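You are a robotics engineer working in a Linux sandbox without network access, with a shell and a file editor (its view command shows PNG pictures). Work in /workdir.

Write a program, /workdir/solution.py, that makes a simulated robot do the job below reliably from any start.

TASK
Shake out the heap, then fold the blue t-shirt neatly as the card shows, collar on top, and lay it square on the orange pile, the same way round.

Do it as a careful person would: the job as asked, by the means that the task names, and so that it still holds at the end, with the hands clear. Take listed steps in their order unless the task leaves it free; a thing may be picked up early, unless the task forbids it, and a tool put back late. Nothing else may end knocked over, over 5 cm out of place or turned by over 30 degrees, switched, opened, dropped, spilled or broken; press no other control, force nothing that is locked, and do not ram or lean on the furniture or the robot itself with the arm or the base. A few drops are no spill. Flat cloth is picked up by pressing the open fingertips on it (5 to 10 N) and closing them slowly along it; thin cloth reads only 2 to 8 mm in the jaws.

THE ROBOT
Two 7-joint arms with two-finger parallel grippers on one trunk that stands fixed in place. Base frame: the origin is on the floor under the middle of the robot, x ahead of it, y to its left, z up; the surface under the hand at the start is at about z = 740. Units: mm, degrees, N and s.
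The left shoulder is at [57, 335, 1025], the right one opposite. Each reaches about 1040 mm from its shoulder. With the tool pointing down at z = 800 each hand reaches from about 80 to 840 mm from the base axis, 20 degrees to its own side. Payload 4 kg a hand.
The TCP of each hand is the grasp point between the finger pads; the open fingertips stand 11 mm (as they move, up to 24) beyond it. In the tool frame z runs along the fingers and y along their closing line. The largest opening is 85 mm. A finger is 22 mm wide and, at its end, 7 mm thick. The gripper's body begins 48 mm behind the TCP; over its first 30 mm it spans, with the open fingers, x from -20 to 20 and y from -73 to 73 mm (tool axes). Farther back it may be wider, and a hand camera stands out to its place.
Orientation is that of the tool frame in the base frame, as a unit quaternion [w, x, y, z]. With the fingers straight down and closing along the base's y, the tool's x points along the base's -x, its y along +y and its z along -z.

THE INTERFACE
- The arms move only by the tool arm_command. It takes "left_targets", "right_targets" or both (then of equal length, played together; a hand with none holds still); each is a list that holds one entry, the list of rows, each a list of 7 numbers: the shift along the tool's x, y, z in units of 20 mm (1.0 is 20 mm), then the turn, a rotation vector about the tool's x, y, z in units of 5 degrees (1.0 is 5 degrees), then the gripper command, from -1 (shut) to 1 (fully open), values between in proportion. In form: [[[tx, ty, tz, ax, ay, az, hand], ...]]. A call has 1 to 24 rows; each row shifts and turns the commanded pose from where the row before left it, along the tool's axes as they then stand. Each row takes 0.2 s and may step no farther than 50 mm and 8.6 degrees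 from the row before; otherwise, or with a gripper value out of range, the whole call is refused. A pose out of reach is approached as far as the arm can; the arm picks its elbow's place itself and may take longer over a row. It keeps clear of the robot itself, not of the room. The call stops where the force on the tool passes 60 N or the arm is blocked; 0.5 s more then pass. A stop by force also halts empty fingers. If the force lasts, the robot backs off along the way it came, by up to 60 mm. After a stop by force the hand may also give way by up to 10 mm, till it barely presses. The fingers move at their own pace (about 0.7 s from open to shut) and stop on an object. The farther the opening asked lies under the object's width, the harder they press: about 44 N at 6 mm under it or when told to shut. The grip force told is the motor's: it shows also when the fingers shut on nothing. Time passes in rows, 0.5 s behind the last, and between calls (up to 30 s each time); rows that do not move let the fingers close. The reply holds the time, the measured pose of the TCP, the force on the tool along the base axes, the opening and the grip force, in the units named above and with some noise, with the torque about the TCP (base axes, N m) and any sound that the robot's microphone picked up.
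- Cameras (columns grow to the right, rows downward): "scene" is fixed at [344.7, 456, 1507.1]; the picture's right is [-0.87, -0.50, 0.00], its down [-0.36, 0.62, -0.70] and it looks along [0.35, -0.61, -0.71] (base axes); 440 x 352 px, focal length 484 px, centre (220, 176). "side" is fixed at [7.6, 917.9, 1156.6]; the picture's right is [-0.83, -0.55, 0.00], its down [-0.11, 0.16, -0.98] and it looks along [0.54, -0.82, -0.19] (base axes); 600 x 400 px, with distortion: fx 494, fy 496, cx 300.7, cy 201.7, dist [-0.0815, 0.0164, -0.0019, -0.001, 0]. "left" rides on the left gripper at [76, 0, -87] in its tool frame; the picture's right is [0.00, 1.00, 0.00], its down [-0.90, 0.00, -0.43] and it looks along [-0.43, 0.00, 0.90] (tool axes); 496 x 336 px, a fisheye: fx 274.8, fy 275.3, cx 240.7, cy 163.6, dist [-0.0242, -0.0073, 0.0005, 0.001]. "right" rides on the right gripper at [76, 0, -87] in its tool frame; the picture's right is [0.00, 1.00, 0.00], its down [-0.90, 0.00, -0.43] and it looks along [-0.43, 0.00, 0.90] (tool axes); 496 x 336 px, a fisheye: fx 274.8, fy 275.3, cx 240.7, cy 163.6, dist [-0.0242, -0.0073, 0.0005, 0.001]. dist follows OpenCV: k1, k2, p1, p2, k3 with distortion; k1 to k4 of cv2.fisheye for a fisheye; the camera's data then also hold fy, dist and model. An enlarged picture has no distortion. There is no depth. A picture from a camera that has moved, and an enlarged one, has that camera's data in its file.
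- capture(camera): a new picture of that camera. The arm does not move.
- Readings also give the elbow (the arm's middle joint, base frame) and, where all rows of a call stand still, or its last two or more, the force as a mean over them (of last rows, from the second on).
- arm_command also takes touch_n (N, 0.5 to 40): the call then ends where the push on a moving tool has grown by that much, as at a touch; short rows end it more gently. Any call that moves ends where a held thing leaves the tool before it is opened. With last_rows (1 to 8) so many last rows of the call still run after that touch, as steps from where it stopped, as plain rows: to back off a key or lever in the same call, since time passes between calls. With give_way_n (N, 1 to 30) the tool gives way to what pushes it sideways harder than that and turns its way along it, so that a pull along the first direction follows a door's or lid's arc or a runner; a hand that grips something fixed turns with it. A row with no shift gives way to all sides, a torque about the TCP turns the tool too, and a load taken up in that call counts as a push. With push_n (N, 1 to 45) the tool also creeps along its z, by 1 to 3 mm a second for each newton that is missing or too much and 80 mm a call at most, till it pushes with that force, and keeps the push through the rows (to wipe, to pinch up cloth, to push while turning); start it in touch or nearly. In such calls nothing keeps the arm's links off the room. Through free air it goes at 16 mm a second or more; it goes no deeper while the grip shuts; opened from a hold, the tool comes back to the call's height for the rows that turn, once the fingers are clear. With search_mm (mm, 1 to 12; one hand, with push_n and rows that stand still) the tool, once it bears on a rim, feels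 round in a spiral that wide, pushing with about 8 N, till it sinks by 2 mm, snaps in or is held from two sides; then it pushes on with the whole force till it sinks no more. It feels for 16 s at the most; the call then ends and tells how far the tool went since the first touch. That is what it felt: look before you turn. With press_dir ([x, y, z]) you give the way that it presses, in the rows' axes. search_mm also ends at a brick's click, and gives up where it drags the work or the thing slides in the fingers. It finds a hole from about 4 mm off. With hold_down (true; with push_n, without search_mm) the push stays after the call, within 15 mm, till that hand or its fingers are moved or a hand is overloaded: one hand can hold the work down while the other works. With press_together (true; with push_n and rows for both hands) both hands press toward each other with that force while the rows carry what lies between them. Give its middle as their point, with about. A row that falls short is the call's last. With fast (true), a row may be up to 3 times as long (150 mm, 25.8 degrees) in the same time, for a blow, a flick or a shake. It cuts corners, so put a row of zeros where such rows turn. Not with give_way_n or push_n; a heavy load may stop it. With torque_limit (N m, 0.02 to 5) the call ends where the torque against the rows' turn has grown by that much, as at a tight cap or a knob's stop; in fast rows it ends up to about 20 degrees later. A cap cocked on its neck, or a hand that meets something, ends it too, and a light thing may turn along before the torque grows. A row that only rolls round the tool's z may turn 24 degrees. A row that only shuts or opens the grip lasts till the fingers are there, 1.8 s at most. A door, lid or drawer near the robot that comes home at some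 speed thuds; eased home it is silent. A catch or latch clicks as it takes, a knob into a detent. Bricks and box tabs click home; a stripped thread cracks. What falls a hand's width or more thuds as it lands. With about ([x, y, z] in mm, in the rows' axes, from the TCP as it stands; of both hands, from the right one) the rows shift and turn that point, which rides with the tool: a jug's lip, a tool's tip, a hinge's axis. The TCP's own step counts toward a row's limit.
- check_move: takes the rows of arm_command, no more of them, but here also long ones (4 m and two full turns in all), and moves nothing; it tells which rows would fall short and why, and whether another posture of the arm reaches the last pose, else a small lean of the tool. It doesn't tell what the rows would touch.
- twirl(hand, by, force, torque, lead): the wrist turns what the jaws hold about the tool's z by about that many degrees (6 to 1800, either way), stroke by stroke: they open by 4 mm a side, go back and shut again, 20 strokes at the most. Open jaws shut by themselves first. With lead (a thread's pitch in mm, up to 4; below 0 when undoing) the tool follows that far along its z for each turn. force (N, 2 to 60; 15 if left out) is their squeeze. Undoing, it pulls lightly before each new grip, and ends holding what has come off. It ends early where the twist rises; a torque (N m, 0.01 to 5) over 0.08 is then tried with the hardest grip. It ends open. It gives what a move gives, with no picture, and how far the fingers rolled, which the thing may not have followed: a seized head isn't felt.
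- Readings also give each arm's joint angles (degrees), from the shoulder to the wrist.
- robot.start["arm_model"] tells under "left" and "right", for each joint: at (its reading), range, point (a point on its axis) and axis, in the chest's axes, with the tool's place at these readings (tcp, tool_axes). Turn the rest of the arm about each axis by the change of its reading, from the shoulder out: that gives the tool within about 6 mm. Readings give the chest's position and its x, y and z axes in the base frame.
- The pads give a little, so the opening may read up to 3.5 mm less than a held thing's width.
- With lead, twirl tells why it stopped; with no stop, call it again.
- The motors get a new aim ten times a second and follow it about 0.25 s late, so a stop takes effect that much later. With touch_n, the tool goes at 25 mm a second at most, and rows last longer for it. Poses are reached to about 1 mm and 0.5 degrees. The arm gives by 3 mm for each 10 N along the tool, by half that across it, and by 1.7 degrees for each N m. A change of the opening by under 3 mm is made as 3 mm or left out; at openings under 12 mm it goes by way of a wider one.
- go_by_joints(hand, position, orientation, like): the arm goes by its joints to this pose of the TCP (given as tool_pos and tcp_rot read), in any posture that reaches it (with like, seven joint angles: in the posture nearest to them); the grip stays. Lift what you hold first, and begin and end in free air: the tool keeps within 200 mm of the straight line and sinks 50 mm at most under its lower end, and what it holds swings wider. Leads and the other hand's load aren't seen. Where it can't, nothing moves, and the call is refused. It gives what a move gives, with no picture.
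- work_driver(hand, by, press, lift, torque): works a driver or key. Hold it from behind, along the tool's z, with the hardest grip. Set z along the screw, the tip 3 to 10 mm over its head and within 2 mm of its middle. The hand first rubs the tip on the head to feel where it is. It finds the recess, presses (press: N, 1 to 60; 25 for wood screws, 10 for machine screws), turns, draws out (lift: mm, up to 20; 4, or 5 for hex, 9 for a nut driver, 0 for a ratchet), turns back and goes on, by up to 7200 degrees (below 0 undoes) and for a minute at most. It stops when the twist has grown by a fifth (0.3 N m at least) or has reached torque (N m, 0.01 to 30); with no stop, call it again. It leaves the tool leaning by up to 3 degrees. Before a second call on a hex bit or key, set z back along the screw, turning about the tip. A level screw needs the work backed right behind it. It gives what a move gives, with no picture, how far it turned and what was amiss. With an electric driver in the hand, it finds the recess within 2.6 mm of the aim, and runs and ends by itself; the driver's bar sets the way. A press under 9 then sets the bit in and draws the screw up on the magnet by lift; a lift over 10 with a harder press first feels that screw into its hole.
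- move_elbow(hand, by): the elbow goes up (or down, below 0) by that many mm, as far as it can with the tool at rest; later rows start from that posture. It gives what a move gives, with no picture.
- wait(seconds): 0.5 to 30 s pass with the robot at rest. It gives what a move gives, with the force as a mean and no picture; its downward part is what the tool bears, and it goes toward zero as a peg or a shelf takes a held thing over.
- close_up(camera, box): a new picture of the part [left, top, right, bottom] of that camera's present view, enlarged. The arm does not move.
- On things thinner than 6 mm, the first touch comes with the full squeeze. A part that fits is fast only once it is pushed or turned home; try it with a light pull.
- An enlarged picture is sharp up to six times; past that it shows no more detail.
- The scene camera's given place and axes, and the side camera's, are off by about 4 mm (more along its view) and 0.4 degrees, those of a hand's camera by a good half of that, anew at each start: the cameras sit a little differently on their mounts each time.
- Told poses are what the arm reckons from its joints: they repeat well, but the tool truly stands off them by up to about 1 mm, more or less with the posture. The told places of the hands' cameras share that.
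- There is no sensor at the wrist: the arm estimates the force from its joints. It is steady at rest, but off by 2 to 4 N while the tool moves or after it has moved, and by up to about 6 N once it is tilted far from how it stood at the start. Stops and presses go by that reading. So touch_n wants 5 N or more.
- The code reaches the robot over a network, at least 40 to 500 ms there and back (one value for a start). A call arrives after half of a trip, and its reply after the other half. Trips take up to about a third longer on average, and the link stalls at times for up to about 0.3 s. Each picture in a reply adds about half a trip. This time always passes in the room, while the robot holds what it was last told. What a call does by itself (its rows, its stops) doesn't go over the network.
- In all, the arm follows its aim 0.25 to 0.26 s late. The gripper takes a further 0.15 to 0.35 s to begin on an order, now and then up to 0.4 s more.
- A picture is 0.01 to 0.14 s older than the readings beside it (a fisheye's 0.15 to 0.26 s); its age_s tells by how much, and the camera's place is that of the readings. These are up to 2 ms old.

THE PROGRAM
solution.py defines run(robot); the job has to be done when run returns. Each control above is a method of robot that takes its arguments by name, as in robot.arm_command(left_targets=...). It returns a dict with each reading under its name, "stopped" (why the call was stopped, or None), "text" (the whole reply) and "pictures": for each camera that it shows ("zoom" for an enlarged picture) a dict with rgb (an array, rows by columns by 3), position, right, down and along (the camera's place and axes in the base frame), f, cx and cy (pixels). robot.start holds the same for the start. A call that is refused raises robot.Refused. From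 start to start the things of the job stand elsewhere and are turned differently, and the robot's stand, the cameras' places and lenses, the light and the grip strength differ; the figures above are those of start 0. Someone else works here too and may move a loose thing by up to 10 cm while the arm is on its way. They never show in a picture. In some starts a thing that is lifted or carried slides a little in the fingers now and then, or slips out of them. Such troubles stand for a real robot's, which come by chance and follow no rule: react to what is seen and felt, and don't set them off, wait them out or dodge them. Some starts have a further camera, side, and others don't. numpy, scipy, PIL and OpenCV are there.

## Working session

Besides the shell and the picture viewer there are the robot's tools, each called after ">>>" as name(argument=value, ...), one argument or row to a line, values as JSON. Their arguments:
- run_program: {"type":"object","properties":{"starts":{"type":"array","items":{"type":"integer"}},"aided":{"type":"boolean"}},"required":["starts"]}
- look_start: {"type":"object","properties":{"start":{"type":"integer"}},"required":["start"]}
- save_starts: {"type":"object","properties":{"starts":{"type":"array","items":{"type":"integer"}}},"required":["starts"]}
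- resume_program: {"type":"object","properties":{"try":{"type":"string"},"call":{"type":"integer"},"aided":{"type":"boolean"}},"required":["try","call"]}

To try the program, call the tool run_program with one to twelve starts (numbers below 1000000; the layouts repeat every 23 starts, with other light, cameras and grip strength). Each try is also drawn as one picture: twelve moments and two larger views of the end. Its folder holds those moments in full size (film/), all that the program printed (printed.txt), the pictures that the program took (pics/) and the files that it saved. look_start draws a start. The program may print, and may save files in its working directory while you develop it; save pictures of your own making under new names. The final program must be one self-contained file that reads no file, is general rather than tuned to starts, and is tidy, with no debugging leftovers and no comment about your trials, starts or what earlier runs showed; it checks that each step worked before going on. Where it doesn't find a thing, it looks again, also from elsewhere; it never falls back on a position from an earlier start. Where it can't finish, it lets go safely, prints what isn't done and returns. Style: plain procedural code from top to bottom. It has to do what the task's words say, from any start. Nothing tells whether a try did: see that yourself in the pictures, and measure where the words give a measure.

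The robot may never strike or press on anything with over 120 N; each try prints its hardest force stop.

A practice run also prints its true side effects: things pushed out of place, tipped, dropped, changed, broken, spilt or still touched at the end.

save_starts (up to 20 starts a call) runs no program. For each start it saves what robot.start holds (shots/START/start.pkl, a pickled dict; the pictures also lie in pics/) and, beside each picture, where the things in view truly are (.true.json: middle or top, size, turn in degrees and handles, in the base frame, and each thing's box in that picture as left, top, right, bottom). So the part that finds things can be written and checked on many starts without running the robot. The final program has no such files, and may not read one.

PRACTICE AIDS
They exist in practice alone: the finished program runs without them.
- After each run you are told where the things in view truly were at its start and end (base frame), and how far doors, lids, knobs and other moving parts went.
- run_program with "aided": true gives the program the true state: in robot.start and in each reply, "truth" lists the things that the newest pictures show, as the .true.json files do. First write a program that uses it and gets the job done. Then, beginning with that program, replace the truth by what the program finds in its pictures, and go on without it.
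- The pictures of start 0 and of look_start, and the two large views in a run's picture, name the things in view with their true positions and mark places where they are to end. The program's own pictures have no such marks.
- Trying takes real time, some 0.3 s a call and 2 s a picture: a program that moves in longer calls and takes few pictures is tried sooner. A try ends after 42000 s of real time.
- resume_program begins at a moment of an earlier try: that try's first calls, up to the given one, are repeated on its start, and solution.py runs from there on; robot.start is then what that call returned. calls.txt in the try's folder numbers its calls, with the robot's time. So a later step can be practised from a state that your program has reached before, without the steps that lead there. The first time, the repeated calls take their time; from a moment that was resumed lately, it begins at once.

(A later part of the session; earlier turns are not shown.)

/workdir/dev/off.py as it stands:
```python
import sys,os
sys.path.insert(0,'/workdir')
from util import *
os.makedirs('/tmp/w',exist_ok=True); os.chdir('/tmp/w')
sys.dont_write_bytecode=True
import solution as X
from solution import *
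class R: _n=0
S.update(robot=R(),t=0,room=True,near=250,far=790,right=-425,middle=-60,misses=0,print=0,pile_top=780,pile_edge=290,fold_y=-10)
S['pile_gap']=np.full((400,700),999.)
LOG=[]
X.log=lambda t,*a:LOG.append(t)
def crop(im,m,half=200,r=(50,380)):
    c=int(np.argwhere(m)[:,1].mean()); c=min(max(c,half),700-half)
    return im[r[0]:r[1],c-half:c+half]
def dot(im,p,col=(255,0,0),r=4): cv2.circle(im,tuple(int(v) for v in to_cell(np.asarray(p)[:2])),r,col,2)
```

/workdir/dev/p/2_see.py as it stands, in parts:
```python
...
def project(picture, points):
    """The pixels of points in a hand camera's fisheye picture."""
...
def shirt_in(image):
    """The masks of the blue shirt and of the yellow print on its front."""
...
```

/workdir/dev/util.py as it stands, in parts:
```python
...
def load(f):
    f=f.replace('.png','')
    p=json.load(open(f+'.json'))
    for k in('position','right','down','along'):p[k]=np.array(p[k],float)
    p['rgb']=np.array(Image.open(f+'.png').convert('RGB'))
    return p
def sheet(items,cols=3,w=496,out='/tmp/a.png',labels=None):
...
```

View /tmp/a.png

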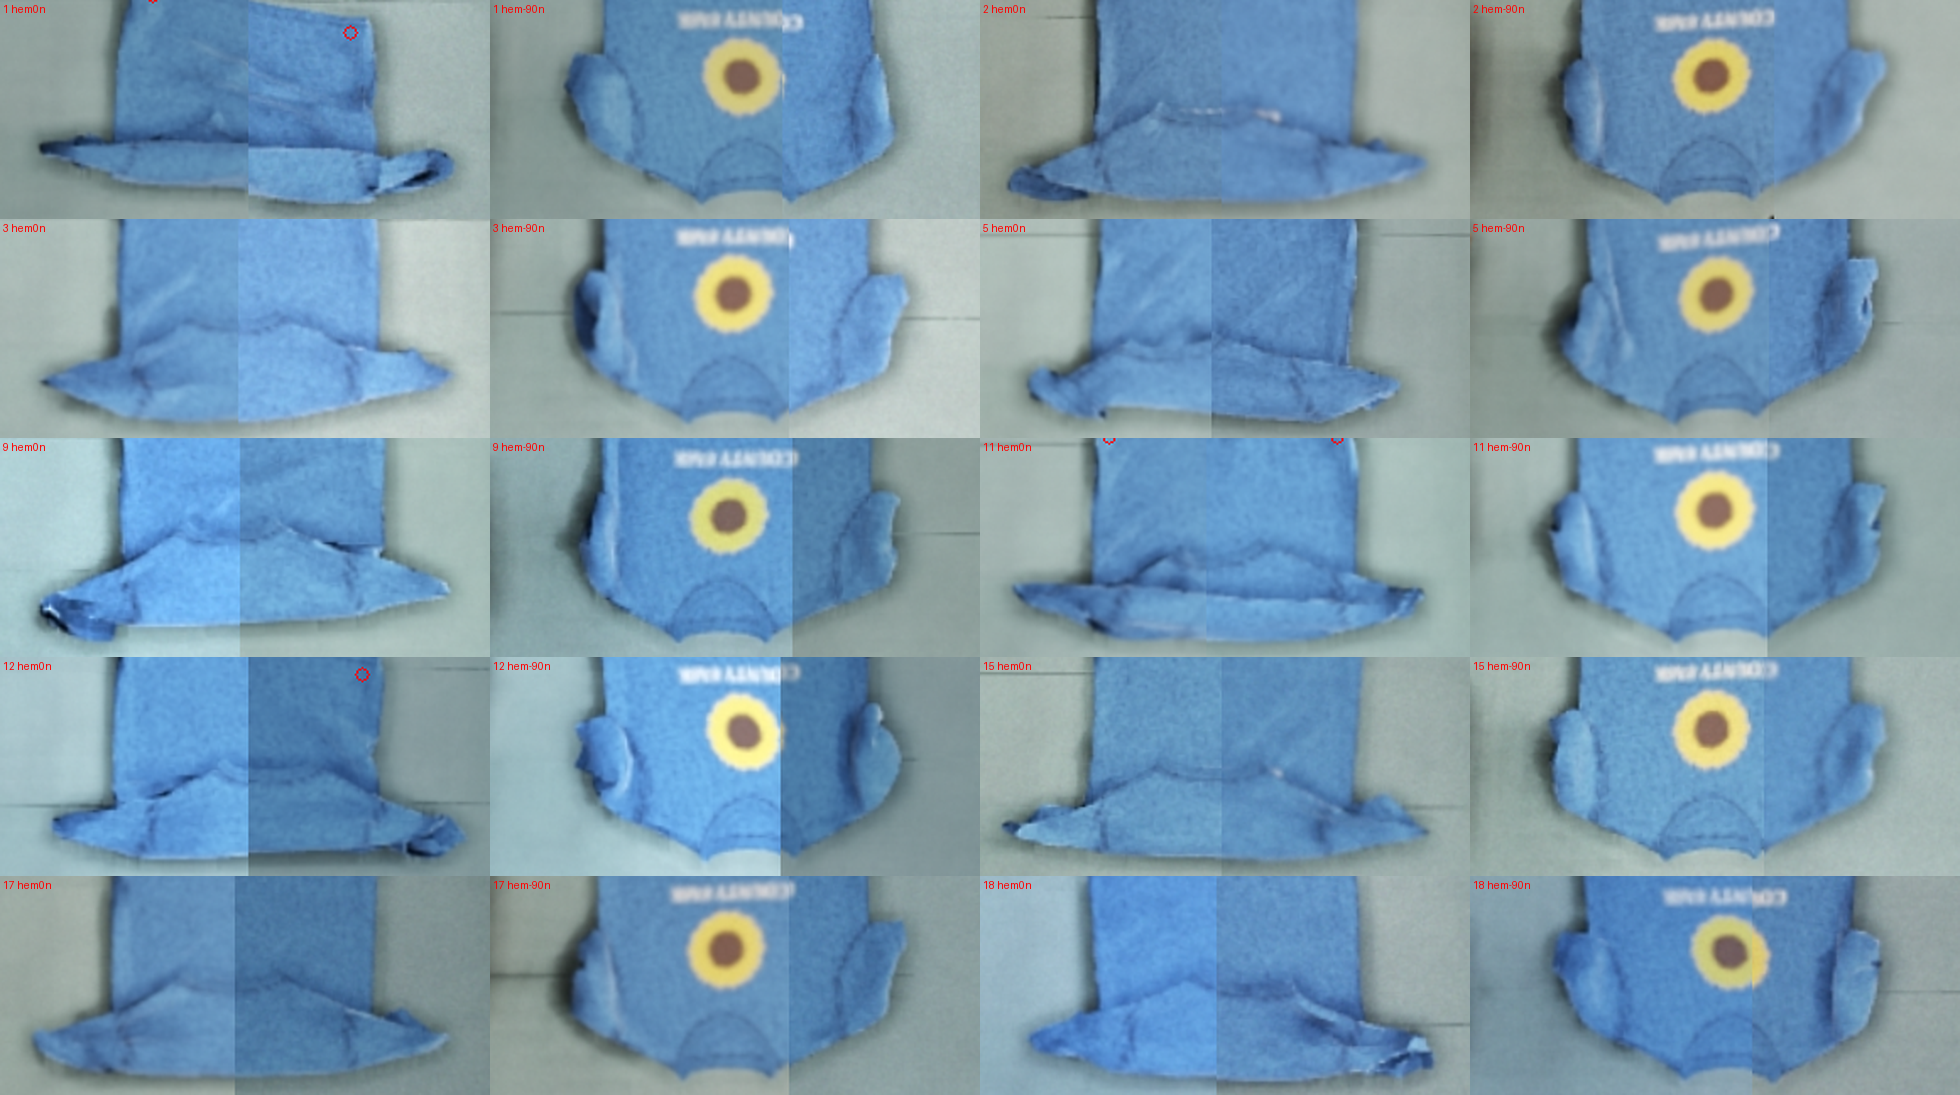

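```bash
cd /workdir/dev; for s in 0 7 12; do echo == $s; sed -n '17,26p' ../runs/018_start$s/log.txt | cut -c1-330 | sed 's/the force on the tool changed by as much.*as t[he ]*/../'; done; echo; sed -n '24,26p' ../runs/018_start1/log.txt; grep -h "home\|STOP" ../runs/018_*/log.txt | grep -v "changed by as much\|^\[[23] " | cut -c1-220 | head -30; rm -f /tmp/a.png; python3 - <<'E'
from off import *
L=[];N=[]
for s,ks in ((0,(3,7,8)),(7,(3,7,8)),(1,(3,4,5)),(12,(3,4,5))):
    d=f'/workdir/runs/018_start{s}'
    fs=[f for f in sorted(glob.glob(d+'/v*.png')) if 'survey' not in f]
    for k in ks:
        im=np.array(Image.open(fs[k])); L.append(crop(im,shirt_in(im)[0],170,(110,350)));N.append(f'{s} '+fs[k][-13:])
sheet(L,cols=6,w=320,labels=N)
E
```

```text
== 0
[34 110s 1063r] laid l:[370,189,749] F1 w3.2 j[12,35,-18,126,28,23,41] r:[370,-312,749] F1 w3.2 j[-9,33,-18,132,34,19,14]
[38 118s 1097r] truth [[343,-332,773],[435,-125,742],[366,162,753],[569,-191,741],[515,53,744]] 0.57 top773.0
[38 118s 1098r] hem misfit 11.7 az 14.0
[39 134s 1301r] pinch l:[369,154,740] F8 w2.8 j[20,37,-14,124,22,22,52] r:[573,-190,742] F7 w5.2 j[7,50,-14,88,16,44,-77]
[41 142s 1428r] STOP stopped in row 5 (right hand): the held thing left the tool; the commanded pose is now the measured one l:[735,211,1151] F-1 w2.8 j[-2,38,-30,39,19,81,117] r:[735,-331,1151] F-0 w0.0 j[-6,37,-11,35,5,86,-82]
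[41 142s 1428r] stretched l:[735,211,1151] F-1 w2.8 j[-2,38,-30,39,19,81,117] r:[735,-331,1151] F-0 w0.0 j[-6,37,-11,35,5,86,-82]
[42 142s 1430r] put_down l:[735,211,1151] F-1 w2.8 j[-2,38,-30,39,19,81,117] r:[735,-331,1151] F-0 w0.0 j[-6,37,-11,35,5,86,-82]
[48 156s 1576r] truth [[505,143,742],[397,-36,755],[483,59,816],[557,25,746],[417,110,766]] 0.17 top842.0
[49 163s 1658r] pinch r:[499,130,741] F7 w3.6 j[33,65,-33,60,33,64,1]
[51 172s 1790r] hang r:[600,228,1312] F-1 w3.6 j[29,30,-39,49,36,48,-18]
== 7
[35 110s 1076r] laid l:[319,25,749] F-0 w4.0 j[33,40,-25,114,31,32,-10] r:[319,-355,750] F3 w2.9 j[-7,30,-2,138,6,15,48]
[39 116s 1129r] truth [[419,-360,742],[305,-345,775],[444,-50,759],[541,-76,747],[314,2,757]] 0.52 top781.0
[39 116s 1129r] hem misfit 14.4 az -12.0
[40 130s 1276r] pinch l:[535,-86,743] F7 w5.1 j[35,60,-14,62,14,59,-55] r:[317,-378,745] F17 w4.8 j[13,33,11,138,26,16,-136]
[42 137s 1392r] STOP stopped in row 4 (left hand): ..l:[710,59,1151] F-1 w0.0 j[18,36,-10,40,5,76,-66] r:[710,-387,1150] F0 w4.5 j[-10,38,-14,32,8,92,-67]
[42 137s 1392r] stretched l:[710,59,1151] F-1 w0.0 j[18,36,-10,40,5,76,-66] r:[710,-387,1150] F0 w4.5 j[-10,38,-14,32,8,92,-67]
[43 137s 1396r] put_down l:[710,59,1151] F-1 w0.0 j[18,36,-10,40,5,76,-66] r:[710,-387,1150] F0 w4.5 j[-10,38,-14,32,8,92,-67]
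[48 149s 1570r] truth [[389,-292,785],[390,-282,825],[355,-216,741],[475,-242,757],[444,-264,746]] 0.18 top838.0
[49 157s 1646r] pinch r:[433,-350,742] F9 w3.5 j[-20,39,-23,120,32,27,47]
[51 167s 1775r] hang r:[600,125,1311] F-3 w3.5 j[13,18,-37,66,13,39,-2]
== 12
[34 109s 988r] laid l:[372,183,749] F1 w2.8 j[12,35,-18,125,28,23,36] r:[369,-323,750] F2 w3.2 j[-8,32,-13,132,25,18,26]
[38 116s 1029r] truth [[508,-72,759],[341,156,742],[555,20,741],[348,-340,756],[519,-223,744]] 0.55 top764.0
[38 116s 1029r] hem misfit 12.9 az -10.0
[39 120s 1032r] STOP stopped in row 14 (right hand): the force on the tool passed its limit at 60 N (the readings are from after the stop); the commanded pose is now the m l:[560,25,800] F-2 w40.0 j[30,50,-4,71,4,60,-75] r:[352,-338,805] F1 w40.5 j[-19,23,-6,131,-17,30,-61]
[39 120s 1032r] pinch l:[560,25,800] F-2 w40.0 j[30,50,-4,71,4,60,-75] r:[352,-338,805] F1 w40.5 j[-19,23,-6,131,-17,30,-61]
[39 120s 1032r] put_down l:[560,25,800] F-2 w40.0 j[30,50,-4,71,4,60,-75] r:[352,-338,805] F1 w40.5 j[-19,23,-6,131,-17,30,-61]
[43 127s 1040r] truth [[508,-72,759],[341,156,742],[555,20,741],[348,-340,756],[519,-223,744]] 0.55 top764.0
[43 127s 1040r] hem misfit 13.1 az -10.0
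[45 141s 1224r] pinch l:[560,20,743] F4 w5.2 j[16,59,-32,74,32,56,84] r:[352,-333,744] F13 w4.3 j[9,33,-1,134,35,18,-137]
[47 147s 1358r] STOP stopped in row 3 (right hand): ..l:[734,165,1150] F-3 w3.2 j[2,38,-32,39,22,80,86] r:[735,-301,1151] F1 w4.1 j[-7,39,-28,34,19,87,-71]

[47 153s 1731r] truth [[690,-187,747],[679,76,745],[412,107,744],[406,-216,757],[401,45,770]] 0.64 top799.0
[47 153s 1731r] hem misfit 10.7 az -2.0
[48 173s 1991r] pinch l:[694,56,743] F8 w5.1 j[24,69,2,40,-2,71,-47] r:[400,-210,740] F3 w3.5 j[3,38,-23,122,34,26,29]
[41 142s 1428r] STOP stopped in row 5 (right hand): the held thing left the tool; the commanded pose is now the measured one l:[735,211,1151] F-1 w2.8 j[-2,38,-30,39,19,81,117] r:[735,-331,1151] F-0 w0.0 j[-6,37,-11,35,5
[39 120s 1032r] STOP stopped in row 14 (right hand): the force on the tool passed its limit at 60 N (the readings are from after the stop); the commanded pose is now the m l:[560,25,800] F-2 w40.0 j[30,50,-4,71,4,60,-75]
[75 232s 2242r] STOP left hand out of reach, approached as far as the arm can: row 8 (row 8: joint 7 at its end (1 is at the shoulder); short by 9.0 mm and 5.0 degrees) l:[641,-37,882] F1 w30.2 j[12,79,-104,48,93,100,175
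[76 244s 2251r] home l:[450,61,1267] F0 w30.2 j[31,23,-22,34,20,115,-41]
[77 247s 2253r] home r:[449,-318,1267] F-0 w30.2 j[-6,5,-10,57,2,105,-3]
[73 218s 2051r] STOP left hand out of reach, approached as far as the arm can: row 9 (row 9: joint 7 at its end (1 is at the shoulder); short by 8.0 mm and 5.0 degrees) l:[599,124,888] F2 w30.4 j[-4,80,-109,68,90,112,175
[74 229s 2059r] home l:[450,155,1267] F1 w30.4 j[16,13,-21,48,13,109,-30]
[75 231s 2061r] home r:[449,-224,1267] F0 w30.4 j[5,8,-18,53,8,106,-19]
[73 214s 2113r] STOP left hand out of reach, approached as far as the arm can: row 9 (row 9: joint 7 at its end (1 is at the shoulder); short by 12.0 mm and 8.0 degrees) l:[612,95,886] F0 w30.4 j[0,80,-109,62,92,112,175]
[74 226s 2120r] home l:[450,135,1268] F1 w30.4 j[20,15,-19,45,13,110,-32]
[75 228s 2123r] home r:[449,-246,1267] F-2 w30.0 j[5,7,-12,55,6,106,-15]
[74 214s 2096r] STOP left hand out of reach, approached as far as the arm can: row 7 (row 7: joint 7 at its end (1 is at the shoulder); short by 4.0 mm and 3.0 degrees) l:[648,43,875] F2 w29.6 j[8,79,-104,48,93,106,175] 
[75 225s 2104r] home l:[450,106,1267] F1 w29.6 j[24,18,-21,42,16,111,-36]
[76 228s 2107r] home r:[450,-274,1267] F0 w30.0 j[0,6,-13,55,4,106,-11]
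```

View /tmp/a.png

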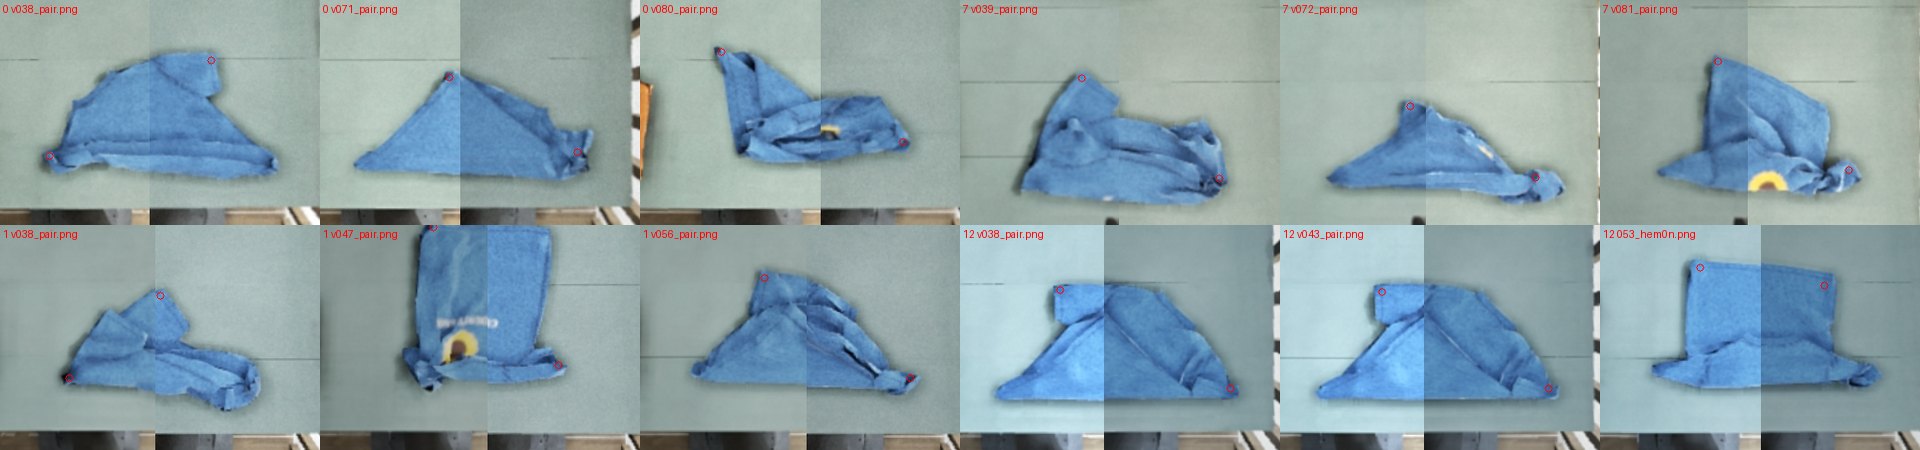

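```bash
cd /workdir/dev; ls ../runs/018_start12/film; sed -n '36,48p' ../runs/018_start12/calls.txt | cut -c1-200; rm -f /tmp/a.png; python3 - <<'E'
from off import *
d='/workdir/runs/018_start12'
fs=sorted(glob.glob(d+'/film/*.png'))
L=[d+'/pics/000_side.png' if os.path.exists(d+'/pics/000_side.png') else '/workdir/start0/pics/000_side.png',fs[3],fs[4],d+'/pics/005_left.png',d+'/pics/006_right.png',d+'/pics/009_right.png']
sheet(L,cols=3,w=620)
E
```

```text
00_0s.png
01_31s.png
02_74s.png
03_97s.png
04_120s.png
05_148s.png
06_179s.png
07_215s.png
08_255s.png
09_293s.png
10_339s.png
11_386s.png
36 116.4 s capture
37 116.7 s capture
38 120.4 s arm_command
39 122.7 s arm_command
40 127.1 s arm_command
41 127.3 s capture
42 127.6 s capture
43 134.7 s arm_command
44 140.8 s arm_command
45 144.6 s arm_command
46 147.4 s arm_command
47 147.6 s capture
48 151.5 s arm_command
```

View /tmp/a.png

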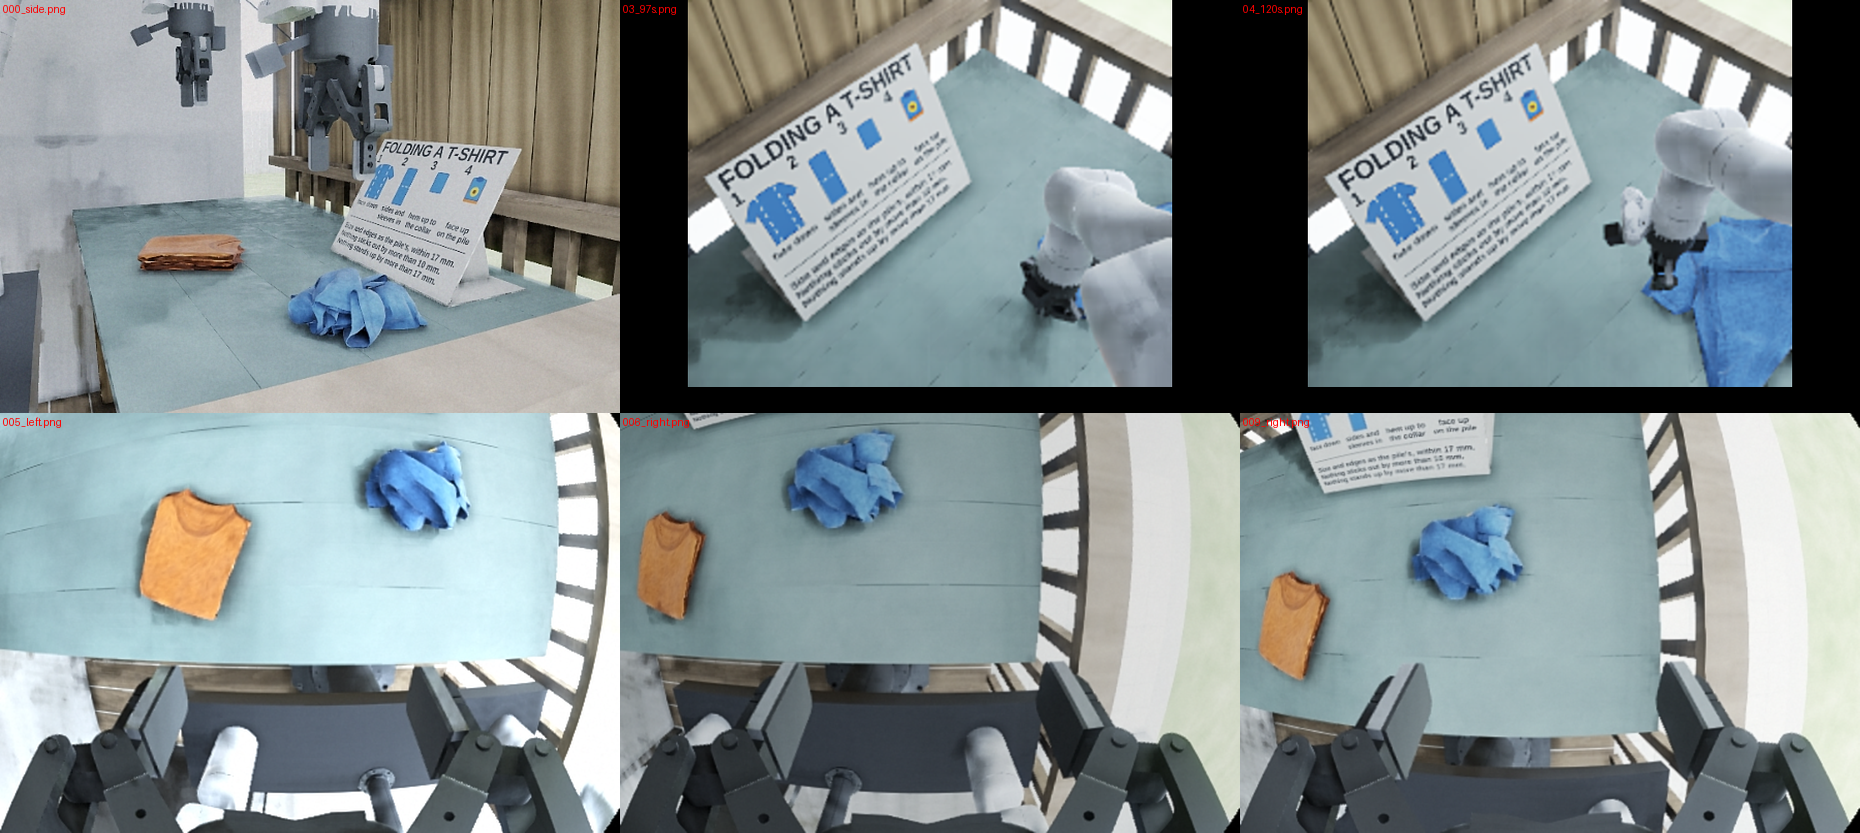

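```bash
cd /workdir/dev; rm -f /tmp/a.png; python3 - <<'E'
from off import *
L=[];N=[]
for s in (0,12):
  d=f'/workdir/runs/018_start{s}'
  ps=[load(d+'/pics/005_left.png'),load(d+'/pics/006_right.png')]
  for z in (780,830,880,930):
    rows=[]
    for p in ps:
        x,y=np.meshgrid(np.arange(560,400,-1.),np.arange(-350,-750,-1.),indexing='ij')
        px=project(p,np.stack([x,y,np.full_like(x,z)],-1)).astype(np.float32)
        im=cv2.remap(p['rgb'],px[...,0],px[...,1],cv2.INTER_CUBIC); im[:8,::50]=(255,0,0); rows.append(im)
    L.append(np.concatenate(rows));N.append(f'{s} z{z} (y -350..-750)')
sheet(L,cols=4,w=400,labels=N)
E
```

```text
(no output)
```

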